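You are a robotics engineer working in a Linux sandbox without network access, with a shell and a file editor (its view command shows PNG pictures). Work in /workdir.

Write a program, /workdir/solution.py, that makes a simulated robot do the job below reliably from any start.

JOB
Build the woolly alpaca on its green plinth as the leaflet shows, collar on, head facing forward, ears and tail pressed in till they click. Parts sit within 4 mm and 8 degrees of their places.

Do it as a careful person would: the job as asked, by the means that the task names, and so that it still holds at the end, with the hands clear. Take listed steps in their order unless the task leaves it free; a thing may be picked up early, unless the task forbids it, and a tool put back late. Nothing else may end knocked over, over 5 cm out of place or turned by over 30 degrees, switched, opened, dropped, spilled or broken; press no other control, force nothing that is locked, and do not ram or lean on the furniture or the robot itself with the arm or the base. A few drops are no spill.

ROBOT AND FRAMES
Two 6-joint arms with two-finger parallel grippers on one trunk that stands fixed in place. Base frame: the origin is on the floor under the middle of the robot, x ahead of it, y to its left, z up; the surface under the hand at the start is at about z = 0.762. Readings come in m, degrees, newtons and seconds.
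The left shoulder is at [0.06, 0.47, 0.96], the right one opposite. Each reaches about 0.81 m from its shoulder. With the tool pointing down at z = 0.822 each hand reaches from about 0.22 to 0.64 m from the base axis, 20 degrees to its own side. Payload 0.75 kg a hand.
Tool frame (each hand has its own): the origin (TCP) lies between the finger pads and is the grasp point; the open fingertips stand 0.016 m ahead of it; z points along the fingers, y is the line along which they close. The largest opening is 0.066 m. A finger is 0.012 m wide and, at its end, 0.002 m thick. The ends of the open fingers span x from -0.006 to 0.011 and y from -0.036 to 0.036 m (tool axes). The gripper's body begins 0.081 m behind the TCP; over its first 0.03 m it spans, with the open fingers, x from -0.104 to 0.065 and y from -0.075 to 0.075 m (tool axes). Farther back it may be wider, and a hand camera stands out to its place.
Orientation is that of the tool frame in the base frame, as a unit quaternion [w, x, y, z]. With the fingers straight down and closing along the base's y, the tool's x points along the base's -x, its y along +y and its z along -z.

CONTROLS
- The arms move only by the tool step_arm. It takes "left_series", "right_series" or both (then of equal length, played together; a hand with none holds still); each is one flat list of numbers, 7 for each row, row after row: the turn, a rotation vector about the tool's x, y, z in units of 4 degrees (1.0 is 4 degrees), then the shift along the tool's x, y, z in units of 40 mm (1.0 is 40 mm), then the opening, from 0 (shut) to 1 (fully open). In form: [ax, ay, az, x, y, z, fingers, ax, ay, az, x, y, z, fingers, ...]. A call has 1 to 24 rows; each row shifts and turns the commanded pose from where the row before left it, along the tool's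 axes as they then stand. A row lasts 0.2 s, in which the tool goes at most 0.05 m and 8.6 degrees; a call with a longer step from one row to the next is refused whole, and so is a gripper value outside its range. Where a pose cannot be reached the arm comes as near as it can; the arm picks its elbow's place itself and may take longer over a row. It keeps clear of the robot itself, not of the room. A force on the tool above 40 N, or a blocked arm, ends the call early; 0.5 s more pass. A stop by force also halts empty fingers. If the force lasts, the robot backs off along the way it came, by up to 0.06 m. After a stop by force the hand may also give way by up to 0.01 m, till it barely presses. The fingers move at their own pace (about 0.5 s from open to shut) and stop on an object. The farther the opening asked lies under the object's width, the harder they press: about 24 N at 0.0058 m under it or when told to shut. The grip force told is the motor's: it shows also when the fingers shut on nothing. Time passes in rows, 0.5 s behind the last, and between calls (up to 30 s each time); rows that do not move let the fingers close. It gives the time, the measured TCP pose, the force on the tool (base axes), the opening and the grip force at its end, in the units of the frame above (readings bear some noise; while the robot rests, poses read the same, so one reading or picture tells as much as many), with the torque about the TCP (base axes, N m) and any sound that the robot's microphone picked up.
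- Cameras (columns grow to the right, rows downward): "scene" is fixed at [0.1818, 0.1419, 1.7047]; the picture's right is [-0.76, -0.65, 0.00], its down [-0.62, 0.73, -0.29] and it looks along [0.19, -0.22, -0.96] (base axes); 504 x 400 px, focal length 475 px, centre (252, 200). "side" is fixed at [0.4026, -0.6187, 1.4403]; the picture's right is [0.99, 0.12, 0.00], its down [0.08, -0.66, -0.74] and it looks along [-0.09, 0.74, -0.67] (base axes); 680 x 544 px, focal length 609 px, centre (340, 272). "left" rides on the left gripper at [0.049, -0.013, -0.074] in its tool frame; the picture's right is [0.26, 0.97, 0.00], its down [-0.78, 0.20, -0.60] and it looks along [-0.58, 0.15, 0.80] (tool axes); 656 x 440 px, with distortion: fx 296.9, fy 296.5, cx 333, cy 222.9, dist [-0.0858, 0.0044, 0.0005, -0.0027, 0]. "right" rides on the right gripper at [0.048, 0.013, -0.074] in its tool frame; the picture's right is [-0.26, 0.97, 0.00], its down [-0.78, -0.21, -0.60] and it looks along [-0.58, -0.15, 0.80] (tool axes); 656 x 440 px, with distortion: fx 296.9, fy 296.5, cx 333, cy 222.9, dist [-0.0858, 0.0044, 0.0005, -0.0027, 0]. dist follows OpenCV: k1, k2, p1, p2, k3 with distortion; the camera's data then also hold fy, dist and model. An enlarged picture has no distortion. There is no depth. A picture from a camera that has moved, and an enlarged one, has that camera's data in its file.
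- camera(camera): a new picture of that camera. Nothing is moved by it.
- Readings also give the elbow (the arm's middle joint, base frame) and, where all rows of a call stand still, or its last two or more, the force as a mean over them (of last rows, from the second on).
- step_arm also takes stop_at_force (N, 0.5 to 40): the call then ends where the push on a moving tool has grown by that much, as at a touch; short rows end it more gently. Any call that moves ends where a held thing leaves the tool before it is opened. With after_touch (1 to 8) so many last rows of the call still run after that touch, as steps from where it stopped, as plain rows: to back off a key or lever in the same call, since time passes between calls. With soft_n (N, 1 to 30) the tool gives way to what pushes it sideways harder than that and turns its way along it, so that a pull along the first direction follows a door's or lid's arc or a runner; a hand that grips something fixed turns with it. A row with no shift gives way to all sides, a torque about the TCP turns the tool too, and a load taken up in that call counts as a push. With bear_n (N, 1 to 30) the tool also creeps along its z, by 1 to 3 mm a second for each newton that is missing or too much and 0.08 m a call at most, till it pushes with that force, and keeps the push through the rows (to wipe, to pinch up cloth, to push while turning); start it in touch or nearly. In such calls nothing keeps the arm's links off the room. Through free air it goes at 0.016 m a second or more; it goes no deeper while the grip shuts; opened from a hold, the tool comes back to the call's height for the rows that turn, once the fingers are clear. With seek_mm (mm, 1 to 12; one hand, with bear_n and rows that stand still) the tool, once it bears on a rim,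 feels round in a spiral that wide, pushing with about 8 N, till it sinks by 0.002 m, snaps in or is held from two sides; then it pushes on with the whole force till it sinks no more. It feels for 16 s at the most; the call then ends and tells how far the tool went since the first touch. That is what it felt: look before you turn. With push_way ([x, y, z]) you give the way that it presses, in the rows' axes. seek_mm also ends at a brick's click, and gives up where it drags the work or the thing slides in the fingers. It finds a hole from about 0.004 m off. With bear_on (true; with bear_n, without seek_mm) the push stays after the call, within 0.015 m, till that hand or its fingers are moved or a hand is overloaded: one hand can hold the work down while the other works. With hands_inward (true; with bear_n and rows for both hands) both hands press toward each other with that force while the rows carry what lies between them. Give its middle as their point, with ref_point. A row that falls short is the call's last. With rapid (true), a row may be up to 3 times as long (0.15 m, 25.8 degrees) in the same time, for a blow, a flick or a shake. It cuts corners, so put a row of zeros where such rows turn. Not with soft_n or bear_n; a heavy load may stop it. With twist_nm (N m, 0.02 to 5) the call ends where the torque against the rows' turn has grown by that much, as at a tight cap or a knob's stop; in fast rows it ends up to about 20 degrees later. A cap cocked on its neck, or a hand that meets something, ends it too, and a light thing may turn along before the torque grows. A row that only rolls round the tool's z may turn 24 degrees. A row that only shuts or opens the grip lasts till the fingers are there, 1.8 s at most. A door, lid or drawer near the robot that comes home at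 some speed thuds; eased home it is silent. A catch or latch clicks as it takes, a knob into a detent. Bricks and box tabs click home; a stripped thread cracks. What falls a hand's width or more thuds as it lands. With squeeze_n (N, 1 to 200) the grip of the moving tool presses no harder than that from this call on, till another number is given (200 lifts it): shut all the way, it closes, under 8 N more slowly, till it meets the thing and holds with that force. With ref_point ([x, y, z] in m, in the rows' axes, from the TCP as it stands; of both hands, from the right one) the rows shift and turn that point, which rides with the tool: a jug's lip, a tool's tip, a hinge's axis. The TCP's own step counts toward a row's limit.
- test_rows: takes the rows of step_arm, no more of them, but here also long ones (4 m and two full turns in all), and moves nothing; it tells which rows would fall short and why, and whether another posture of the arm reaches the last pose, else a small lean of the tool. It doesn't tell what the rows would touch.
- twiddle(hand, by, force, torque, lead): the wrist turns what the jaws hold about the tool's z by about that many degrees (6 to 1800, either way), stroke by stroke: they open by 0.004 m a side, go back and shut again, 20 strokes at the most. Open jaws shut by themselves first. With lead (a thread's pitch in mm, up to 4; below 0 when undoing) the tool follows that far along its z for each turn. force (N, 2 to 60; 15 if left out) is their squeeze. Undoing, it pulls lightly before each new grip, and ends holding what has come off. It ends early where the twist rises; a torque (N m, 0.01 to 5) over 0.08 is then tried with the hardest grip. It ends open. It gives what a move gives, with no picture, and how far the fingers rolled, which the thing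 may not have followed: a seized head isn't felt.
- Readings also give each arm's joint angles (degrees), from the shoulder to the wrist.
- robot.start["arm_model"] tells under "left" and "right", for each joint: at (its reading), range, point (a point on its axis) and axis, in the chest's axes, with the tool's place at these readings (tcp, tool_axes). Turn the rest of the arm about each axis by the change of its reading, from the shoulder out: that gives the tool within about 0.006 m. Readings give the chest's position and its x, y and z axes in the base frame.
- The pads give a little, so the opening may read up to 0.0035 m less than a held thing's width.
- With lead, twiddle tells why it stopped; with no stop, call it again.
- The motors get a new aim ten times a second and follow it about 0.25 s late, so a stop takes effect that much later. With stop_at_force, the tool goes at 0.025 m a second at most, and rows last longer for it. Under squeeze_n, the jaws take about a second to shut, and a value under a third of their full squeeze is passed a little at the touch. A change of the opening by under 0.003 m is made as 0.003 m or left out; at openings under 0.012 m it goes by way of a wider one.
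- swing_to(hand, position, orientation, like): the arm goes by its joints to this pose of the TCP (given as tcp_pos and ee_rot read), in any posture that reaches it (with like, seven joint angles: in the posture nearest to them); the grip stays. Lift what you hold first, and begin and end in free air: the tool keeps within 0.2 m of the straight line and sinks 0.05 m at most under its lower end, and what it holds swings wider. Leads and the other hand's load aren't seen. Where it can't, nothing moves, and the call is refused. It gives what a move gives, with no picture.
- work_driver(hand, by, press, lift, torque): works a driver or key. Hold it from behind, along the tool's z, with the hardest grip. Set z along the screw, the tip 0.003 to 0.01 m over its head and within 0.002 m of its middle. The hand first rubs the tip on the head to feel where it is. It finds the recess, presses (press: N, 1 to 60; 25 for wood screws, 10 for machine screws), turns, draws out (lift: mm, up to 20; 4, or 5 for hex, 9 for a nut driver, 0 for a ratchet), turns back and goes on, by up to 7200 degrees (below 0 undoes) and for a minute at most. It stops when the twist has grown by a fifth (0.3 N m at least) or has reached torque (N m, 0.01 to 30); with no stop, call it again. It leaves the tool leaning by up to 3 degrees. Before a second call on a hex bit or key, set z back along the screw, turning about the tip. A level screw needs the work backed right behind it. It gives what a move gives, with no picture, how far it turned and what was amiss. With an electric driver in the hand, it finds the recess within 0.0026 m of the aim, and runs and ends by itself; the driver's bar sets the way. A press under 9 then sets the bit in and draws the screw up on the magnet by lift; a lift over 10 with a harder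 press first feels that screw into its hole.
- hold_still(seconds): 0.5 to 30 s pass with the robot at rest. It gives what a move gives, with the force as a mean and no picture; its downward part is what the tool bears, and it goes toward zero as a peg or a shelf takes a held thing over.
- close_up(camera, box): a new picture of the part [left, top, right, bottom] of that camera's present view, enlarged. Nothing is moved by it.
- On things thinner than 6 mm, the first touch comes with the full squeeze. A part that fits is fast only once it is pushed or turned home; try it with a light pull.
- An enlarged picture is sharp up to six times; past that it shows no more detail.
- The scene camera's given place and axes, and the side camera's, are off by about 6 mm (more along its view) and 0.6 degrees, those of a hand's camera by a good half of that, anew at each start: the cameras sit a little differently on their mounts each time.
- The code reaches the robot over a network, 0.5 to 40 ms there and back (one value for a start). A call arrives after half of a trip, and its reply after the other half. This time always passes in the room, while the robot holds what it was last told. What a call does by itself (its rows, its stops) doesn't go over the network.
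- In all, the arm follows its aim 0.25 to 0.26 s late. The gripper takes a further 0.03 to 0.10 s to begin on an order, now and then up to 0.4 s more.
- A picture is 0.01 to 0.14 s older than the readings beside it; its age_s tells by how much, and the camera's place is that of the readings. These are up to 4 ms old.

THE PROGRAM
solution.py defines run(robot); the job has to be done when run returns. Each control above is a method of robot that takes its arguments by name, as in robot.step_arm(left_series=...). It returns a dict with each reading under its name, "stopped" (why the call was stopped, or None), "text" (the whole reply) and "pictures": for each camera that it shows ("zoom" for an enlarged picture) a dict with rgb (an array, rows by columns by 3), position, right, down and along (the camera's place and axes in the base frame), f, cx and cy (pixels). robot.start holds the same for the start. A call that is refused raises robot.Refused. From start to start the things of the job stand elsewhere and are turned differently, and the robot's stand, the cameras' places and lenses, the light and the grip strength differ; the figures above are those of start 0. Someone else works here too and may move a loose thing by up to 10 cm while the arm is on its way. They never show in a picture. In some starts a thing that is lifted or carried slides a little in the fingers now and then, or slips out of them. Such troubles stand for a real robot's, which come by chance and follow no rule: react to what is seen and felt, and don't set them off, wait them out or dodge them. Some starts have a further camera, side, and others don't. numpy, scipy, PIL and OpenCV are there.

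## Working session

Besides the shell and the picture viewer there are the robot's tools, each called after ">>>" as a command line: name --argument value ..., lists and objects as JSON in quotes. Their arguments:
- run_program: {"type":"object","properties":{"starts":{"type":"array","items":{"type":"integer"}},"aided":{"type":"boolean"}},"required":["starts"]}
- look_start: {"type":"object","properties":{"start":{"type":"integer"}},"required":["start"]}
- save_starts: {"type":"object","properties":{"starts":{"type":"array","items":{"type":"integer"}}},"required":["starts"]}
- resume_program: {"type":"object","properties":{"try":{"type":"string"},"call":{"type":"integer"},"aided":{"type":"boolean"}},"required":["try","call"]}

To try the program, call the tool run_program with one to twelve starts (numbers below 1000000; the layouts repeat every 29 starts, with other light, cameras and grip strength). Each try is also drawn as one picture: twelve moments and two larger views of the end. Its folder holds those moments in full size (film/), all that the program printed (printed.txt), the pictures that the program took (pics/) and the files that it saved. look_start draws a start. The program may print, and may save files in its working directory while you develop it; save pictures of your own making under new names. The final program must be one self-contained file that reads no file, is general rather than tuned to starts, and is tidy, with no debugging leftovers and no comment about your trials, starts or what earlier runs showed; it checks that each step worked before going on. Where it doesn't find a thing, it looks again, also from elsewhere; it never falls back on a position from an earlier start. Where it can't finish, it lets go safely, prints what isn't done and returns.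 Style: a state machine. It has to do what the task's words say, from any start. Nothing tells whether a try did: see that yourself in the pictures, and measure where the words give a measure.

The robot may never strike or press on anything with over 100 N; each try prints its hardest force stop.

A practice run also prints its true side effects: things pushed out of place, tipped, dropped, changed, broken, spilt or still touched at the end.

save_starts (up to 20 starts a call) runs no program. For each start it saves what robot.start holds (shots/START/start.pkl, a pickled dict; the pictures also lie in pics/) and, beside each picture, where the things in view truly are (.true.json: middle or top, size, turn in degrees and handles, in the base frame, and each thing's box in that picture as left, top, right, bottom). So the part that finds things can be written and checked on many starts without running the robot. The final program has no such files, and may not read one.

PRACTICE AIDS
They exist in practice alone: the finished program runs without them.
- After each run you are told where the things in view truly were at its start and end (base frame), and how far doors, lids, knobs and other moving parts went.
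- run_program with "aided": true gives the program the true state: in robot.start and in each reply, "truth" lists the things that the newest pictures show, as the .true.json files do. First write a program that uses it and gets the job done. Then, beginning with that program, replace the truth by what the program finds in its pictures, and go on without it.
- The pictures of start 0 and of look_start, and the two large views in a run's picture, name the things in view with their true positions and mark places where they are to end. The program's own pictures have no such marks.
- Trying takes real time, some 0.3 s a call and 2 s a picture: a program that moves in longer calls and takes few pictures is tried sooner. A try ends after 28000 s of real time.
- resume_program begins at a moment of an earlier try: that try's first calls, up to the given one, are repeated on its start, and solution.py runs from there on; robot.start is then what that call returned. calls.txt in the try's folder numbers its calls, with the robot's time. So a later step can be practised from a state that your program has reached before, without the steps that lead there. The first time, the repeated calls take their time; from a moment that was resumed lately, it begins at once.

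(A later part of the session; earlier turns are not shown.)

```bash
cd /workdir && cat src/g_senses.py
```

```text
# ----------------------------------------------------------------------------------------------
# The workplace: what stands where, how to look at it, and how to get about in it
# ----------------------------------------------------------------------------------------------

PARKED = np.radians([-11.7, -40.7, 120.0, 0.0, 100.2, -11.7])
FOUND, SURE = 0.5, 0.78
ENLARGED = 4
KIT = ("plinth", "body", "leg rack", "parts rack", "head", "leaflet", "collar", "neck", "tail", "ear", "ear")


def middle(thing):
    return apply(thing.world, (thing.shape.corners.min(0) + thing.shape.corners.max(0)) / 2)


def zoom_box(lens, size, camera, points, most):
    """The part of a camera's picture that holds the points, enlarged at most so many times."""
    pixels, depth = project(lens, camera.world, points)
    size = np.array(size, float)
    pixels = np.clip(pixels[depth > 0.02], 0, size) if (depth > 0.02).any() else np.array([(0, 0), size])
    low, high = pixels.min(0), pixels.max(0)
    half = size / 2 * np.clip(((high - low) / size).max(), 1 / most, 0.999)
    centre = np.clip((low + high) / 2, half + 0.01, size - half - 0.01)
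    return [float(v) for v in (*(centre - half), *(centre + half))]


def ball(centre, radius):
    return centre + radius * np.vstack([np.eye(3), -np.eye(3)])


def jolt(thing):
    """By how much a thing may have been displaced unseen."""
    pivot = thing.local[:3, :3] @ hub(thing)
    if thing.parent is None:
        return rest_doubt(thing, 4)
    if thing.parent.name == "tool":
        return without_spin(thing, spread((3.5, 0.3, 3.5), 14 if thing.name == "tail" else (3, 11, 3), pivot))
    return spread((1, 1, 4), 4)


class Workplace:
    """The things on the table and the two arms, as far as the pictures have shown them."""

    def __init__(self, robot):
        self.robot, self.belief, self.random = robot, Belief(), np.random.default_rng(0)
        self.arms = [Arm(robot, hand, self.belief) for hand in HANDS]
        picture = robot.start["pictures"]["scene"]
        self.lens, self.size = {k: v for k, v in picture.items() if k != "rgb"}, picture["rgb"].shape[1::-1]
        self.overhead = Frame("scene", camera_pose(picture))
        self.belief.restart(self.overhead, spread(9, 0.7))
        self.kit, self.clutter = [Frame(name, shape=SHAPES[name]) for name in KIT], []
        for hole in RACK_HOLES:
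            self.kit.append(Frame("leg", pose(p=np.array(hole) * MM), self.named("leg rack")[0], SHAPES["leg"]))
            self.belief.restart(self.kit[-1], spread((0.3, 0.3, 0.1), 0.6))
        self.lost, self.mirages, self.calibrated, self.upset = set(self.kit), [], set(), False

    @property
    def things(self):
        return [t for t in self.kit if t not in self.lost] + self.clutter

    def named(self, name):
        return [t for t in self.kit if t.name == name]

    def family(self, thing):
        """The thing and all that it carries."""
        return [thing] + [t for t in self.kit if thing in t.chain()[1:]]

    def other(self, arm):
        return self.arms[arm is self.arms[0]]

    def blockers(self):
        return self.things + [limb for arm in self.arms for limb in arm.limbs]

    def obstacles(self, arm):
        return Solids([t for t in self.things if t is not arm.held] + self.other(arm).limbs + [STAND])

    def lose(self, thing):
        thing.hang_on(None)
        self.lost |= set(self.family(thing))

    # Pictures

    def snap(self, arm, points, most=4.0):
        """A picture of the points from the arm's camera."""
        box = zoom_box(arm.lens, arm.size, arm.camera, points, most)
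        picture = self.robot.close_up(camera=arm.hand, box=box)["pictures"]["zoom"]
        arm.read_picture(picture)
        return Shot(picture, arm.camera)

    def survey_shot(self):
        """The whole work area from overhead, pieced together from enlarged pictures of one exposure."""
        whole = self.robot.camera(camera="scene")["pictures"]["scene"]["rgb"]
        tile = np.array(self.size) // ENLARGED
        area = [(x, y, TABLE_Z) for x in np.linspace(*AREA[:, 0], 12) for y in np.linspace(*AREA[:, 1], 16)]
        cells = np.clip(project(self.lens, self.overhead.world, area)[0] // tile, 0, ENLARGED - 1).astype(int)
        rgb = cv2.resize(whole, None, fx=ENLARGED, fy=ENLARGED, interpolation=cv2.INTER_CUBIC)
        for cell in np.unique(cells, axis=0):
            box = [int(v) for v in (*(cell * tile), *((cell + 1) * tile))]
            picture = self.robot.close_up(camera="scene", box=box)["pictures"]["zoom"]
            left, top = cell * self.size
            patch = rgb[top:top + self.size[1], left:left + self.size[0]]
            gain = cv2.blur(patch + np.float32(2), (25, 25)) / cv2.blur(picture["rgb"] + np.float32(2), (25, 25))
            patch[:] = np.clip(picture["rgb"] * gain, 0, 255)
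        return Shot(dict(picture, rgb=rgb, cx=picture["cx"] + left, cy=picture["cy"] + top), self.overhead)

    # Keeping track of known things

    def refit(self, shots, thing, score):
        """Fits the thing afresh from guesses all around, as if it had been jolted; leaves it there if that is better."""
        covariance, family = self.belief.covariance.copy(), [t for t in self.family(thing) if t not in self.lost]
        self.belief.loosen(thing, jolt(thing))
        fit = Fit(self.belief, shots, family, self.blockers(), [thing])
        best = score + 0.05, None
        firm = Solids([t for t in self.things if t.name in FLAT and t not in family and thing.parent is None])
        for k in range(14):
            fit.jump(self.random.multivariate_normal(np.zeros(6), fit.prior * (k > 0), method="eigh"))
            if k % 2 == 0:
                fit.lock_on(40)
            merit = fit.run(6).agreement() - 0.004 * fit.strain()
            if merit > best[0] and firm.distances(bulk_of(thing), MM).min() > -1.5 * MM:
                best = merit, fit.change
            if best[0] > SURE + 0.04:
                break
        if best[1] is None:
            self.belief.covariance = covariance
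            fit.undo()
        else:
            fit.jump(best[1])

    def study(self, shots, targets=()):
        """Corrects the belief by the shots. Gives, for each thing that they show enough of, how well it matched,
        and notes it as an upset if something else has plainly been moved."""
        blockers, scores = self.blockers(), {}
        things = [t for t in self.things if t.name not in ("leaflet", "clutter")
                  and (t.name not in SMALL or t.parent is not None or t in targets)
                  and any(s.shows(apply(t.world, t.shape.cloud(20))).any() for s in shots)]
        for attempt in range(4):
            if not things:
                break
            fit = Fit(self.belief, shots, things, blockers).run()
            scores.update({t: fit.agreement(t) for t in things if fit.seen(t) >= 16})
            self.upset |= any(t.parent is None and t not in targets and fit.seen(t) >= 40 and scores[t] < 0.12
                              for t in things)
            doubtful = [t for t in targets if t in things and scores.get(t, 1) < SURE]
            wrong = [t for t in things if scores.get(t, 1) < FOUND - 0.05]
            if doubtful and attempt == 0:
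                fit.undo()
                for target in doubtful:
                    self.refit(shots, target, scores[target])
            elif wrong:
                fit.undo()
                things = [t for t in things if t not in wrong]
            else:
                fit.keep()
                break
        for part in self.things:
            if part.name in SMALL and part.parent is None:
                if lies_flat(part):
                    yaw, spot = heading(part.world[:3, 2]), apply(part.world, hub(part))
                    part.local = resting(part, *RESTS[part.name][0][:2], yaw, spot)
                part.local = shifted(part.local, max(-raised(part) - 0.7 * MM, 0) * UP)
        return scores

    # Finding lost things

    def try_place(self, shots, search, others, guess, unusual):
        """Fits the searched thing from a guess at its place; gives its score, its evidence and the open fit."""
        thing, family = search.thing, search.family
        thing.local, doubt = guess, 0
        if thing.name in HANDLING:
            rise = lift_clear(thing, Solids([t for t in others if t.name in FLAT]), shots[0].camera.world[:3, 3])
            doubt = 0.2 * np.outer(rise, rise) + spread(0, 6) * rise.any()
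            unusual = unusual and not rise.any()
        self.belief.restart(thing, rest_doubt(thing, 25) + doubt)
        fit = Fit(self.belief, shots, family, others + family).run(4 if thing.name in SMALL else 8)
        edges, tint = (float(v[0, 0]) for v in search.merits(0, Solids(others + family), 200, 3))
        score = tint * (0.6 * fit.agreement() + 0.4 * min(edges / 0.6, 1)) - 0.004 * fit.strain() - 0.1 * unusual
        if thing.name in HANDLING and not is_plausible(thing, [t for t in others if t.name in SHAPES]):
            score = 0.0
        return score, (score - 0.33) * fit.seen(), fit

    def locate(self, shot, thing, rests, least):
        """Searches the shot for a lost thing at rest. If it scores the least, it is taken up with its place."""
        family, last, best = self.family(thing), thing.local, (0.0, 0.0, None)
        others = [t for t in self.blockers() if t not in family]
        if shot.camera is not self.overhead:
            others = [t for t in others if t.name != "clutter"]
        search = Search(shot, family, others)
        mirages = [place for name, place in self.mirages if name == thing.name and shot.camera is self.overhead]
        for guess in search.guesses(rests, 16):
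            if all(norm(apply(guess[0], hub(thing)) - place) > 0.015 for place in mirages):
                score, evidence, fit = self.try_place([shot], search, others, *guess)
                fit.undo()
                best = max(best, (evidence, score, guess), key=lambda option: option[0])
        if best[1] < least:
            thing.local = last
            return best[1]
        self.try_place([shot], search, others, *best[2])[2].keep()
        self.lost -= set(family)
        self.clutter = [t for t in self.clutter if Solids([t]).distances(middle(thing)[None], MM)[0] > 0]
        return best[1]

    def sockets(self, part):
        """The free seats, and for a leg the free holes of its rack, in which the part may stand."""
        places = [step[1:] for step in STEPS if step[0] == part.name] + [("leg rack", RACK_HOLES)] * (part.name == "leg")
        seats = [seat for base, holes in places for seat in seats_on(part.name, self.named(base)[0], holes)]
        return [seat for seat in seats if seat.base not in self.lost and all(
            norm((t.world - seat_pose(seat))[:3, 3]) > 8 * MM for t in self.named(part.name) if t not in self.lost)]

    def locate_in_socket(self, shot, part):
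        """Looks whether a lost part stands in a socket. If it does, it is taken up with its place."""
        family, last = self.family(part), part.local
        for seat in self.sockets(part):
            part.parent, part.local = seat.base, seat.local
            self.belief.restart(part, 0.1 * jolt(part))
            fit = Fit(self.belief, [shot], family, self.blockers() + family).run(3)
            if fit.seen() >= 16 and fit.agreement() - 0.004 * fit.strain() > FOUND + 0.12:
                fit.keep()
                self.lost -= set(family)
                return
            fit.undo()
        part.parent, part.local = None, last

    def find_lost(self, shot):
        """Searches the shot for all that is lost, the large and plain things first."""
        for thing in self.kit:
            if thing.name == "collar" and shot.camera is self.overhead and not self.calibrated:
                self.clutter = find_clutter(shot, [t for t in self.kit if t not in self.lost])
            if thing in self.lost and thing.parent is None and self.calibrated:
                self.locate_in_socket(shot, thing)
            rests = RESTS[thing.name]
            if thing in self.lost and thing.parent is None and thing.name not in SMALL and len(rests) > 1:
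                self.locate(shot, thing, rests[:1], SURE - 0.06)
            if thing in self.lost and thing.parent is None:
                self.locate(shot, thing, rests, FOUND + 0.1 * (thing.name in ("ear", "leg")))

    def take_stock(self, shot):
        """Checks every thing against a wide shot, and searches it for those that are not where they were.
        Parts that seem to be gone from their sockets are then looked at closely."""
        for _ in range(2):
            scores = self.study([shot], [t for t in self.things if t.parent is None and t.name in SHAPES])
            for thing, score in scores.items():
                if thing.parent is None and score < FOUND - 0.05:
                    self.lose(thing)
            lost = set(self.lost)
            self.find_lost(shot)
            if all(len(self.family(t)) == 1 for t in lost - self.lost):
                break
        for part in sorted(scores, key=lambda t: len(t.chain())):
            if scores[part] < 0.25 and part not in self.lost and part.parent is not None and part.parent in self.kit:
                if not self.calibrated or not self.confirm(part):
                    self.lose(part)

    def vantages(self, spot):
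        """The views of a spot on the table that a free hand can take: the arm, its readings and its camera's place."""
        solids = Solids(self.things + [STAND])
        for arm, swing, elevation in itertools.product(self.arms, (0, 35, -35, 70, -70), (75, 55, 35)):
            T = viewing_pose(arm, spot, heading(spot - arm.origin) + swing * DEG, elevation * DEG, 0.24)
            cost, angles = best_posture(arm, T)
            if arm.held is None and cost < 8 and clearance(arm, angles, arm.width, solids) > ROOM - MM:
                yield arm, angles, (T @ arm.camera.local)[:3, 3]

    def sweep(self, wanted):
        """Looks over the table with the hands' cameras till the wanted things are found: first near where they
        were, and where the overhead camera doesn't see."""
        cells = np.array([(x, y, TABLE_Z + 0.007) for x in np.arange(0.2, 0.66, 0.02) for y in np.arange(-0.32, 0.35, 0.02)])
        cells[Solids([t for t in self.things if t.name in FLAT]).distances(cells, MM) < 0, 2] += 0.023
        solids = Solids(self.things)
        cells = cells[solids.distances(cells, MM) > 0]
        near = np.linalg.norm(cells[:, None] - cells, axis=2) < 0.075
        gaps = np.min([np.linalg.norm((cells - middle(t))[:, :2], axis=1) for t in wanted], axis=0)
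        chances = (np.exp(-(gaps / 0.1) ** 2) + 0.03) * (1 + 5 * solids.hide(cells, self.overhead.world[:3, 3]))
        for _ in range(14):
            if self.lost.isdisjoint(wanted):
                return
            k = np.argmax(near @ chances + 8 * chances)
            views = [(near[k] & ~solids.hide(cells, eye, 3 * MM), arm, angles) for arm, angles, eye in self.vantages(cells[k])]
            if views:
                seen, arm, angles = max(views, key=lambda view: view[0] @ chances)
                self.travel(arm, angles)
                shot = self.snap(arm, ball(cells[k], 0.1), 1.8)
                self.study([shot])
                self.find_lost(shot)
                chances[seen] *= 0.12
            chances[near[k]] *= 0.5

    # Getting about

    def travel(self, arm, goal):
        """Takes the arm through free air to the readings, with the other one out of its way."""
        load = None if arm.held is None else apply(arm.held.local, arm.held.shape.cloud(8))
        if clearance(arm, goal, arm.width, Solids(self.other(arm).limbs), tips=False) < 0.012:
            self.park(self.other(arm))
        path, room = find_way(arm, goal, self.obstacles(arm), load)
        if room < 0 and self.park(self.other(arm), insist=False):
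            path, room = find_way(arm, goal, self.obstacles(arm), load)
        if room < -0.012:
            raise Halted("no way through")
        arm.follow(path)

    def park(self, arm, insist=True):
        """Folds an empty arm away, out of the overhead camera's view; tells whether it moved."""
        if arm.held is not None or norm(arm.angles - PARKED) < 8 * DEG:
            return False
        path, room = find_way(arm, PARKED, self.obstacles(arm))
        if room < (-0.012 if insist else 0):
            return False
        arm.follow(path)
        return True

    def view(self, arm, target, views, thing=None):
        """Goes to the first that it can of some views (swing, elevation, roll, distance) of the target; for a thing,
        to those first that show the most of it. Tells whether it did."""
        bearing = heading(target - arm.origin)
        poses = [viewing_pose(arm, target, bearing + swing * DEG, elevation * DEG, distance, roll * DEG)
                 for swing, elevation, roll, distance in views]
        if thing is not None:
            screens, points = Solids([t for t in self.things if t is not thing]), apply(thing.world, thing.shape.cloud(6))
            poses.sort(key=lambda T: round(5 * screens.hide(points, apply(T, arm.camera.local[:3, 3])).mean()))
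        for T in poses:
            angles = min(arm.postures(T), key=lambda q: abs(q[3]), default=None)
            if angles is not None and clearance(arm, angles, arm.width, Solids(self.things + [STAND])) > ROOM - MM:
                if clearance(arm, angles, arm.width, self.obstacles(arm)) < ROOM - MM:
                    self.park(self.other(arm))
                if clearance(arm, angles, arm.width, self.obstacles(arm)) > ROOM - MM:
                    self.travel(arm, angles)
                    return True
        return False

    def shows_part(self, shot, part):
        """Studies a close shot of the part; tells whether the part is there, or None if the shot can't tell."""
        root = part.chain()[-1]
        scores = self.study([shot], list(dict.fromkeys([root, part])))
        if part in scores:
            return scores[part] > FOUND + 0.08 * (part.name != "tail") and scores.get(root, 1) > FOUND - 0.1
        return None

    def confirm(self, part):
        """Looks closely at a part, with the other hand too if need be; gives false if the looks speak against it."""
        elevations, verdict = (75, 62, 50) if part.parent is None else (35, 20, 55), True
        views = [(swing, elevation, 0, 0.2) for elevation in elevations for swing in (0, 30, -30)]
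        for thing in part.chain():
            self.belief.loosen(thing, (0.3 if thing is part else 0.1) * jolt(thing))
        for arm in sorted(self.arms, key=lambda arm: norm(middle(part) - arm.origin)):
            if arm.held is None and self.view(arm, middle(part), views, part):
                shown = self.shows_part(self.snap(arm, ball(middle(part), 0.07)), part)
                if shown:
                    return True
                verdict &= shown is None
        return verdict

    def lock_on(self, arm, shot, things):
        """Fits the things to a wide shot from the arm's camera, however that is rolled; tells whether they match."""
        fit, best = Fit(self.belief, [shot], things, self.blockers()), (0.0, None)
        fit.sample()
        doubt = np.mean([fit.doubt(match) for match in fit.matches] or [0])
        for spin in (0, 2.5, -2.5, 5, -5, 7.5, -7.5, 10, -10) if doubt > 3 else (0,):
            fit.undo()
            arm.linkage.displace(arm.linkage.errors, np.radians([0, 0, 0, 0, 0, spin]))
            if doubt > 3:
                fit.resume().lock_on(min(3.5 * doubt, 75))
            best = max(best, (fit.run(6).agreement(), fit.change), key=lambda pair: pair[0])
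            if best[0] > SURE:
                break
        if best[0] < FOUND + 0.1:
            fit.undo()
            return False
        fit.jump(best[1])
        fit.run(3).keep()
        return True

    def calibrate(self, arm):
        """Looks at the kit from several postures, which shows how the arm and its camera truly sit."""
        kit, good = [t for t in self.things if t.name not in SMALL + ("leaflet", "clutter")], 0
        centre = np.mean([middle(t) for t in kit if t.name in ("plinth", "body", "leg rack", "parts rack", "head")], 0)
        for view in ((0, 62, 0, 0.34), (12, 72, 65, 0.30), (-25, 42, 20, 0.29), (10, 50, -30, 0.27),
                     (-10, 76, -85, 0.29), (0, 70, -10, 0.26), (-12, 55, 45, 0.33), (5, 58, -55, 0.33)):
            if good < 6 and self.view(arm, centre, [view]):
                picture = self.robot.camera(camera=arm.hand)["pictures"][arm.hand]
                arm.read_picture(picture)
                good += self.lock_on(arm, Shot(picture, arm.camera), kit)
        if good >= 3:
            self.calibrated.add(arm)
        self.park(arm)

    def watch(self, eye, arm, postures, points):
        """Posts the idle arm where it sees the points from the side, clear of the other arm's postures."""
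        focus, now, scenes = points.mean(0), arm.angles, []
        for angles in postures:
            arm.set_angles(angles)
            scenes.append(Solids([t for t in self.things if t is not arm.held] + arm.limbs + [STAND]))
        rival = heading(focus - arm.camera.world[:3, 3])
        arm.set_angles(now)
        scenes.append(self.obstacles(eye))
        best = math.inf, None
        for swing, elevation, distance in itertools.product(range(-60, 61, 20), (15, 28, 42), (0.22, 0.28)):
            T = viewing_pose(eye, focus, heading(focus - eye.origin) + swing * DEG, elevation * DEG, distance)
            cost, angles = best_posture(eye, T)
            if cost < 6:
                camera = (T @ eye.camera.local)[:3, 3]
                cost = (0.3 * cost + 3 * scenes[-2].hide(points, camera).mean() + 5 * (distance - 0.22)
                        + abs(math.cos(heading(focus - camera) - rival)) + abs(elevation - 28) / 60
                        + 0.3 * norm(angles - eye.angles))
                if cost < best[0] and min(clearance(eye, angles, eye.width, s) for s in scenes) > 0.025:
                    best = cost, angles
        if best[1] is None:
            self.park(eye)
        elif norm(best[1] - eye.angles) > 4 * DEG:
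            self.travel(eye, best[1])
        return best[1] is not None

    def free_spots(self, part, count=7):
        """Roomy places on the table, amid the kit, to set a part down at; each with a cost."""
        others = [t for t in self.things if t is not part]
        hull = cv2.convexHull(np.float32([middle(t)[:2] for t in self.things if t.name in HANDLING or t.name in FLAT]))
        spots = np.array([(x, y, TABLE_Z + 0.008) for x in np.arange(0.27, 0.56, 0.01)
                          for y in np.arange(max(hull[:, 0, 1].min(), -0.22), 0.25, 0.01)])
        radius = np.linalg.norm(part.shape.corners - hub(part), axis=1).max()
        rooms = Solids(others + [STAND]).distances(spots, radius + 0.05) - radius
        outside = np.array([max(-cv2.pointPolygonTest(hull, tuple(s[:2]), True), 0) for s in spots])
        plinth = np.linalg.norm(spots - middle(self.named("plinth")[0]), axis=1)
        costs, found = (0.05 - rooms) * 60 + 25 * outside + 3 * plinth, []
        for k in np.argsort(costs):
            if len(found) < count and rooms[k] > 0.004 and all(norm(spots[k] - s) > 0.07 for _, s in found):
                found.append((costs[k], spots[k]))
        return found
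```

```bash
cd /workdir && cat src/c_parts.py src/f_search.py
```

```text
# ----------------------------------------------------------------------------------------------
# The kit. Each part's origin lies on the face that it sits on, z up, x toward the alpaca's nose.
# ----------------------------------------------------------------------------------------------

LEG_HOLES = [(x, y, 22.0) for x in (40.0, -40.0) for y in (13.0, -13.0)]
RACK_HOLES = [(x, y, 24.0) for x in (24.0, -24.0) for y in (27.0, -27.0)]
EAR_HOLES = [(-5.0, y, 32.0) for y in (9.5, -9.5)]
NECK_HOLE, TAIL_HOLE = (40.0, 0.0, 44.0), (-46.0, 0.0, 44.0)
LEG_LENGTH, NECK_LENGTH = 55.0, 56.0

# The leaflet's steps: the part, what it goes onto, and where.
STEPS = [("leg", "plinth", LEG_HOLES), ("body", "plinth", [(0, 0, 22 + LEG_LENGTH)]), ("tail", "body", [TAIL_HOLE]),
         ("neck", "body", [NECK_HOLE]), ("collar", "body", [NECK_HOLE]), ("head", "neck", [(0, 0, NECK_LENGTH)]),
         ("ear", "head", EAR_HOLES)]
Seat = namedtuple("Seat", "name base local")


def seats_on(name, base, holes):
    """The seats for a kind of part. The body fits its legs either way round."""
    return [Seat(name, base, pose(rot_z(turn), np.array(hole) * MM))
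            for hole in holes for turn in ((0, math.pi) if name == "body" else (0,))]


def slab(half_x, half_y, radius, height):
    return Shape().solid([(z, half_x - 0.25, half_y - 0.25, radius) for z in (0.25, height - 0.25)], creases=(1,))


def plinth_shape():
    shape = slab(75, 42, 13.8, 22)
    for place in LEG_HOLES:
        shape.hole(*place, 4.1, 0.9)
    return shape.paint(GREEN, [(x, y, 22) for x in (-64, 0, 64) for y in (-32, 0, 32)])


def parts_rack_shape():
    shape = slab(45, 50, 4.2, 24)
    for place, half in zip(RACK_HOLES, (3.3, 2.9, 6.4, 2.9)):
        shape.hole(*place, half, 1.1, square=half > 6)
    return shape


def leg_shape():
    return (Shape().solid([(-15, 2.4), (-13, 4), (0, 4)], unseen=(2,))
            .solid([(0, 7.25), (11, 7.25)], creases=(1,))
            .solid([(11, 6.85), (LEG_LENGTH, 6.85)], creases=(1,), unseen=(0,))
            .solid([(LEG_LENGTH, 4), (63.5, 4), (65.5, 2.4)], unseen=(0,))
            .paint(WOOD, circle(6.9, 25, 4) + circle(6.9, 45, 4)))


def body_shape():
    shape, band = Shape(), pose(rot_y(math.pi / 2), (0, 0, 22))
    for x, y, _ in LEG_HOLES:
        shape.hole(x, y, 0, 4.1, 0.9, below=True)
    return (shape.solid([(z, 59.8, 21.7, 11) for z in (0.3, 43.8)], creases=(1,), unseen=(0,), tolerance=0.2)
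            .solid([(z, 62, 23.9, 12.5) for z in (1.5, 40.5)], cue=HUE_EDGE, tolerance=0.7)
            .solid([(x, 24.2, 25.2, 4) for x in (-27.5, 17.5)], band, cue=HUE_EDGE, tolerance=0.7)
            .hole(*NECK_HOLE, 6.15, 0.9, square=True).hole(*TAIL_HOLE, 3.05, 0.9)
            .paint(WHITE, [(x, y, z) for x in (-20, 10) for y, z in ((0, 46.5), (25.5, 22), (-25.5, 22), (0, -2.5))])
            .paint(WOOD, [(x, y, z) for x in (-36, 26) for y in (-12, 12) for z in (0, 44)]))


def neck_shape():
    return (Shape().solid([(z, 5.8, 5.8, 0) for z in (-14, 0)], unseen=(1,), tolerance=0.15)
            .solid([(0, 11), (NECK_LENGTH, 11)], creases=(1,))
            .solid([(3, 12.05), (54, 12.05)], cue=HUE_EDGE, tolerance=0.5)
            .solid([(z, 5.8, 5.8, 0) for z in (NECK_LENGTH, 68)], creases=(1,), tolerance=0.15)
            .paint(WHITE, circle(12.2, 28)).paint(WOOD, [(0, 0, 68.2), (0, 0, -14.2)]))


def head_shape():
    skull = [(z, 18 - d, 17 - d, 6.8 - d) for z, d in ((0, 0.6), (1.5, 0), (30.3, 0), (31.7, 0.5))]
    muzzle = [(z, 10.5 - d, 10 - d, 5.2 - d) for z, d in ((0, 2.5), (1, 1), (3.5, 0), (16, 0), (18.5, 1), (19.5, 2.5))]
    shape = Shape().solid(skull, creases=(3,), tolerance=0.3).solid(muzzle, pose(p=(26.5, 0, 0)), tolerance=0.4)
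    for place in EAR_HOLES:
        shape.hole(*place, 2.55, 0.8)
    shape.hole(0, 0, 0, 6.15, 0.9, square=True, below=True)
    return shape.paint(WHITE, circle(6, 32, 2) + circle(12, 32, 2) + circle(12, 0, 4) + circle(18, 22, 4)[1:])


def ear_shape():
    return (Shape().solid([(-10, 1.7), (-9.2, 2.45), (0, 2.45)], unseen=(2,))
            .solid([(0, 4.5), (6, 5.95), (12, 6.2), (18, 5.5), (24, 4), (30, 1)], creases=(0,))
            .paint(WOOD, circle(6, 6, 5) + circle(5.6, 18, 5)))


def tail_shape():
    pompom = [(15.4 - 12.3 * math.cos(a), 12.3 * math.sin(a)) for a in np.linspace(0.15, math.pi - 0.15, 10)]
    return (Shape().solid([(-12, 2.2), (-11.2, 2.95), (0, 2.95)], unseen=(2,))
            .solid([(0, 5.2), (5, 5.2)], creases=(0,), unseen=(1,))
            .solid(pompom, cue=HUE_EDGE, tolerance=0.9)
            .paint(WHITE, circle(12.4, 15.4) + circle(8.8, 24.2, 5) + circle(8.8, 6.6, 5)))


def collar_shape():
    shape = Shape().solid([(0, 17.2), (1.3, 18.4), (9.7, 18.4), (11, 17.2)], cue=HUE_EDGE, tolerance=0.3)
    rim = ring_points([(10.6, 12.8)], 8, None)[0]
    top = np.broadcast_to(UP, rim.shape)
    shape.add_edges(rim, np.roll(rim, -1, axis=0), top, top, True, ANY_EDGE, 0.4)
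    shape.pieces = []
    for k in range(6):
        shape.block([(z, 2.2, 8, 0) for z in (0.5, 10.5)], pose(rot_z(k * math.pi / 3)) @ pose(p=(14.2, 0, 0)))
    return shape.paint(RED, circle(15, 11))


def leaflet_shape():
    """The leaning sheet; its origin is the middle of its front foot, x away from the reader."""
    shape = Shape()
    for low in np.arange(-210, 210, 105):
        shape.boxes((0, 0, 193, low, low + 105), (265, 149, 155, low, low + 105))
    rim = np.array([(34, 210, 60), (0, 210, 0), (0, -210, 0), (34, -210, 60)]) * MM
    face = np.broadcast_to(unit((-265, 0, 150)), (3, 3))
    shape.add_edges(rim[:-1], rim[1:], face, face, True, ANY_EDGE, 0.8)
    along = np.linspace(-200, 200, 9)
    return shape.paint(WHITE, [(4, y, 8) for y in along]).paint(WOOD, [(-9, y, 0) for y in along])


SHAPES = {"plinth": plinth_shape(), "leg rack": slab(45, 50, 4.2, 24), "parts rack": parts_rack_shape(),
          "leg": leg_shape(), "body": body_shape(), "neck": neck_shape(), "head": head_shape(),
          "ear": ear_shape(), "tail": tail_shape(), "collar": collar_shape(), "leaflet": leaflet_shape()}


def hub(thing):
    """The point, in its own frame, that a thing is best told by and turned about."""
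    return np.array(HANDLING[thing.name].grip) * MM if thing.name in HANDLING else np.zeros(3)


def resting(thing, roll, pitch, yaw, spot):
    """The thing's pose when it rests on the table with its hub over the spot."""
    R = rot_z(yaw) @ rot_y(pitch * DEG) @ rot_x(roll * DEG)
    return pose(R, (*(spot[:2] - (R @ hub(thing))[:2]), TABLE_Z - (thing.shape.corners @ R[2]).min()))


# How each thing can rest on the table, the usual way first: rolled about x and pitched about y by these degrees,
# and alike again after a turn of so many.
RESTS = {
    "leaflet": [(0, 0, 360)], "plinth": [(0, 0, 180)], "parts rack": [(0, 0, 360)], "leg rack": [(0, 0, 180)],
    "body": [(0, 0, 360), (90, 0, 360), (-90, 0, 360), (180, 0, 360)],
    "head": [(0, 0, 360), (90, 0, 360), (-90, 0, 360), (180, 0, 360), (0, -90, 360)],
    "collar": [(0, 0, 1)], "neck": [(0, 0, 90), (0, 90, 360)], "leg": [(0, 90, 360)],
    "tail": [(0, 69, 360), (0, 105, 360), (0, 20, 360)], "ear": [(0, 90, 360), (0, 70, 360), (0, 110, 360)],
}

# How each part is handled (millimetres and degrees).
#   grip, width: where the fingers take it, and how wide it is there; spins: from how many sides they can;
#   depth: how far the fingertips reach past the grip; tilt: the best angle of the fingers to its axis;
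#   turns: in how many ways it fits its seat; travel: how far it slides into its seat;
#   mouth: how far above its seat it has to be lined up; entry: the point that leads;
#   wriggle: how far it may be turned to and fro where it sticks.
Handling = namedtuple("Handling", "grip width spins depth tilt turns travel mouth entry wriggle")
HANDLING = {
    "leg": Handling((0, 0, 40), 13.7, 24, 11, 45, 24, 15, 15, (0, 0, -15), 5),
    "body": Handling((0, 0, 31), 50.5, 2, 10, 15, 1, 10.5, 10.5, (0, 0, 0), 1),
    "tail": Handling((0, 0, 15), 24.6, 24, 9, 55, 24, 12, 12, (0, 0, -12), 4),
    "neck": Handling((0, 0, 36), 24.1, 24, 11, 45, 4, 14, 14, (0, 0, -14), 9),
    "collar": Handling((0, 0, 8), 38.0, 24, 8, 25, 24, 68, 60, (0, 0, 0), 6),
    "head": Handling((2, 0, 19), 34.0, 2, 9, 25, 1, 12, 12, (0, 0, 0), 7),
    "ear": Handling((0, 0, 13), 12.4, 24, 6, 65, 24, 10, 10, (0, 0, -10), 4),
}

# Further ways to pinch a part, good enough to move it: the middle, the width and the line of closing.
# A round part that lies is taken with its x pointing up.
OTHER_PINCHES = {
    "ear": [((0, 0, z), width, rot_z(a * DEG) @ (0, 1, 0))
            for z, width in ((11, 12.4), (4, 12.0), (21, 11.0), (25, 8.5), (-6, 4.9)) for a in (0, 14, -14, 26, -26)]
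    + [((0, y, 10), 40.0, rot_x(a * DEG) @ UP) for y, a in ((0, 0), (3, 0), (-3, 0), (2, 9), (2, -9), (-2, 9), (-2, -9))],
    "tail": [((0, 0, 15), 24.6, rot_z(a * DEG) @ rot_y(b * DEG) @ UP)
             for a in range(0, 360, 20) for b in (38, 48, 60, 75)] + [((0, 0, 15), 24.6, (0, 1, 0))],
    "leg": [((0, 0, 28), 13.7, (0, 1, 0))],
    "neck": [((0, 0, 28), 24.1, (0, 1, 0))],
    "head": [((9.5, 0, 11), 55.0, (1, 0, 0)), ((0, 0, 3), 34.0, (0, 1, 0))] + [((0, y, 16), 32.0, UP) for y in (13, -13)],
    "body": [((-5, 0, 7), 50.5, (0, 1, 0))] + [((-5, y, 22), 48.5, UP) for y in (18, -18)],
}


# ----------------------------------------------------------------------------------------------
# Searching pictures for things
# ----------------------------------------------------------------------------------------------

AREA = np.array([(0.17, -0.34), (0.72, 0.38)])
CELL = 0.15
SMALL, ROUND = ("ear", "tail"), ("ear", "tail", "leg", "collar")
FLAT = ("plinth", "leg rack", "parts rack", "collar")


def without_spin(thing, covariance):
    """The covariance, less the turn of a round part about its own axis, which no picture shows."""
    axis = np.concatenate([np.zeros(3), thing.local[:3, 2]]) * (thing.name in ROUND)
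    keep = np.eye(6) - np.outer(axis, axis)
    return keep @ covariance @ keep


def raised(part):
    """How much higher an ear or the tail lies than it would on the bare table."""
    return apply(part.world, hub(part))[2] - TABLE_Z - HANDLING[part.name].width / 2 * MM


def lies_flat(part):
    """Whether an ear or the tail lies on the bare table as it usually does."""
    return raised(part) < 1.5 * MM and abs(angle_between(part.world[:3, 2], UP) / DEG - RESTS[part.name][0][1]) < 6


def rest_doubt(thing, shift):
    """The uncertainty of a thing that has been seen at rest, to about shift millimetres."""
    pivot = thing.local[:3, :3] @ hub(thing)
    if thing.name in SMALL and lies_flat(thing):
        return spread((shift, shift, 0.25), (1, 1, 9), pivot)
    if thing.name in SMALL:
        return without_spin(thing, spread((shift, shift, 0.4 if raised(thing) < 1.5 * MM else 2), 9, pivot))
    if thing.local[2, 2] > 0.99:
        return spread((shift, shift, 0.15), (0.1, 0.1, 4 + 0.45 * shift * (thing.name == "neck")), pivot)
    roll = np.concatenate([np.zeros(3), thing.local[:3, 2]]) * 25 * DEG * (thing.name == "neck")
    return spread((shift, shift, 0.8), (1.5, 1.5, 5), pivot) + np.outer(roll, roll)


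def bulk_of(thing):
    """Points well inside the thing's largest pieces."""
    largest = max(piece.radius for piece in thing.shape.pieces)
    return apply(thing.world, [piece.centre + 0.7 * (corner - piece.centre) for piece in thing.shape.pieces
                               if piece.radius > 0.9 * largest for corner in piece.facets[::4, 0]])


def is_plausible(part, others):
    """Whether a part lies in the work area, and not inside another thing."""
    spot = apply(part.world, hub(part))[:2]
    return ((AREA[0] < spot).all() and (spot < AREA[1] - (0.04, 0)).all()
            and Solids(others).distances(bulk_of(part), MM).min() > -2.5 * MM)


def lift_clear(thing, solids, eye):
    """Draws a part toward the eye till its bulk lies on the solids, not in them; gives that twist."""
    bulk = bulk_of(thing)
    rises = np.outer(np.arange(0, 0.04, 0.002), unit(eye - bulk.mean(0)))
    rise = rises[np.argmax([solids.distances(bulk + rise, MM).min() > 0 for rise in rises])]
    thing.local = shifted(thing.local, rise)
    return np.concatenate([rise, np.zeros(3)])


def silhouette(shot, things, margin):
    """At half size, where the things are in the shot, with a margin of pixels."""
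    mask = np.zeros(shot.tint_maps.shape[1:], np.uint8)
    for thing in things:
        for piece in thing.shape.pieces:
            pixels, depth = shot.project(apply(thing.world, piece.facets.reshape(-1, 3)))
            if (depth > 0.01).all():
                cv2.fillConvexPoly(mask, cv2.convexHull(np.clip(pixels / 2, -9999, 9999).astype(np.int32)), 1)
    return cv2.dilate(mask, np.ones((2 * margin + 1,) * 2)) > 0


def outline_in(shot, thing, solids, *sampling):
    """The direction bins and the pixels of the thing's edges in the shot."""
    T, samples = thing.world, edge_samples(shot, thing, solids, *sampling)
    pixels, _, normals = shot.normals(apply(T, samples.points), samples.tangents @ T[:3, :3].T)
    return direction_bins(normals), pixels


class Search:
    """Slides the outline of a thing, with all that it carries, over what other things leave free of a shot."""

    def __init__(self, shot, family, others):
        self.shot, self.family, self.thing = shot, family, family[0]
        flat = [t for t in others if t.name in FLAT and self.thing.name in HANDLING]
        free = ~(silhouette(shot, [t for t in others if t not in flat], 1)
                 | silhouette(shot, [t for t in others if t.name == "clutter"], 9))
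        self.edges, self.tints = shot.edge_maps * free, shot.tint_maps * free
        for thing in flat:
            for k, (x, y) in zip(*outline_in(shot, thing, Solids(others), 3, 900, 8)):
                self.edges[[k - 1, k, k - 7], int(y / 2) - 2:int(y / 2) + 3, int(x / 2) - 2:int(x / 2) + 3] = 0
        self.half = int(CELL * shot.focal / 4) + 2
        self.radius = np.linalg.norm(self.thing.shape.corners - hub(self.thing), axis=1).max()

    def merits(self, half, solids, most, margin):
        """How well edges and tints suit the thing for each shift by up to half (at half size)."""
        span = (-half, -half), (half, half)
        outlines = [outline_in(self.shot, thing, solids, 5, most if thing is self.thing else most // 6, margin)
                    for thing in self.family]
        merit = slide(self.edges, *(np.concatenate(v) for v in zip(*outlines)), *span)
        points = np.vstack([apply(t.world, t.shape.swatches) for t in self.family])
        seen = self.shot.shows(points, margin) & ~solids.hide(points, self.shot.camera.world[:3, 3])
        if not seen.any():
            return merit, np.ones_like(merit)
        tints = np.concatenate([t.shape.tints for t in self.family])[seen]
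        return merit, np.clip(2.5 * slide(self.tints, tints, self.shot.project(points[seen])[0], *span) - 0.4, 0.03, 1)

    def spots(self):
        """Places on the table, one for each cell of the shot that has edges and tints to offer."""
        step = 4 * self.half - 8
        for x in np.arange(step / 2, self.shot.size[0] + step / 2, step):
            for y in np.arange(step / 2, self.shot.size[1] + step / 2, step):
                spot = self.shot.on_level((x, y), TABLE_Z)[0]
                reach = self.half + int(0.3 * self.radius * self.shot.focal / norm(spot - self.shot.camera.world[:3, 3]))
                rows, columns = (slice(max(int(v / 2) - reach, 0), int(v / 2) + reach) for v in (y, x))
                if ((spot[:2] > AREA[0] - 0.07).all() and (spot[:2] < AREA[1] + 0.07).all()
                        and np.count_nonzero(self.edges[:, rows, columns] > 90) > 25
                        and all(np.count_nonzero(self.tints[k, rows, columns]) > 25
                                for k in set(self.thing.shape.tints))):
                    yield spot

    def best_shift(self, guess):
        """The merit and the pose of the best place near the guess."""
        self.thing.local, shot = guess, self.shot
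        edges, tints = self.merits(self.half, Solids(self.family), 60, -math.inf)
        _, merit, _, where = cv2.minMaxLoc(edges * tints)
        centre = apply(guess, hub(self.thing))
        moved = shot.on_level(shot.project(centre)[0] + 2 * (np.array(where) - self.half), centre[2])[0]
        return merit, shifted(guess, moved - centre)

    def guesses(self, rests, count, spots=None):
        """The most promising poses that differ from each other, and whether each is an unusual rest."""
        found = []
        for spot in self.spots() if spots is None else spots:
            for k, (roll, pitch, period) in enumerate(rests):
                low, high = (-40, 40) if self.thing.name == "leaflet" else (0, period)
                for yaw in np.arange(low * DEG, high * DEG, 7 * MM / self.radius):
                    merit, T = self.best_shift(resting(self.thing, roll, pitch, yaw, spot))
                    found.append((merit * (0.9 if k else 1), T, k > 0))
        corners, kept = self.thing.shape.cloud(20), []
        for _, T, unusual in sorted(found, key=lambda option: -option[0]):
            if len(kept) < count and all(np.abs(apply(T - K, corners)).max() > 7 * MM for K, _ in kept):
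                kept.append((T, unusual))
        return kept


def find_clutter(shot, known):
    """Blocks over what the shot doesn't show, and over large pale patches that no known thing accounts for."""
    level, table = TABLE_Z + 0.045, np.zeros(shot.tint_maps.shape[1:], np.uint8)
    corners = [(x, y, level) for x, y in ((0.19, -0.3), (0.8, -0.3), (0.8, 0.6), (0.19, 0.6))]
    cv2.fillConvexPoly(table, (shot.project(corners)[0] / 2).astype(np.int32), 1)
    pale = table * (shot.tint_maps[WHITE] > 0) * ~silhouette(shot, known, 12)
    pale = cv2.morphologyEx(pale, cv2.MORPH_OPEN, np.ones((9, 9)))
    beside_wood = cv2.blur(shot.tint_maps[WOOD], (25, 25)) > 40
    patches = [2 * cv2.approxPolyDP(cv2.convexHull(contour), 3, True)
               for contour in cv2.findContours(pale, cv2.RETR_EXTERNAL, cv2.CHAIN_APPROX_NONE)[0]
               if beside_wood[contour[:, 0, 1], contour[:, 0, 0]].mean() > 0.15]
    for span in ((-0.3, 0.01), (0.99, 1.3)):
        strip = np.array([(span[0], -0.3), (span[1], -0.3), (span[1], 1.3), (span[0], 1.3)])
        patches += [strip * shot.size, strip[:, ::-1] * shot.size]
    blocks = []
    for rim in (shot.on_level(patch, level) for patch in patches):
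        if len(rim) > 2 and cv2.contourArea(np.float32(rim[:, :2])) > 0.002:
            blocks.append(Frame("clutter", shape=Shape()))
            blocks[-1].shape.pieces.append(convex_piece(np.vstack([rim + 0.012 * UP, rim - 0.045 * UP])))
    return blocks
```

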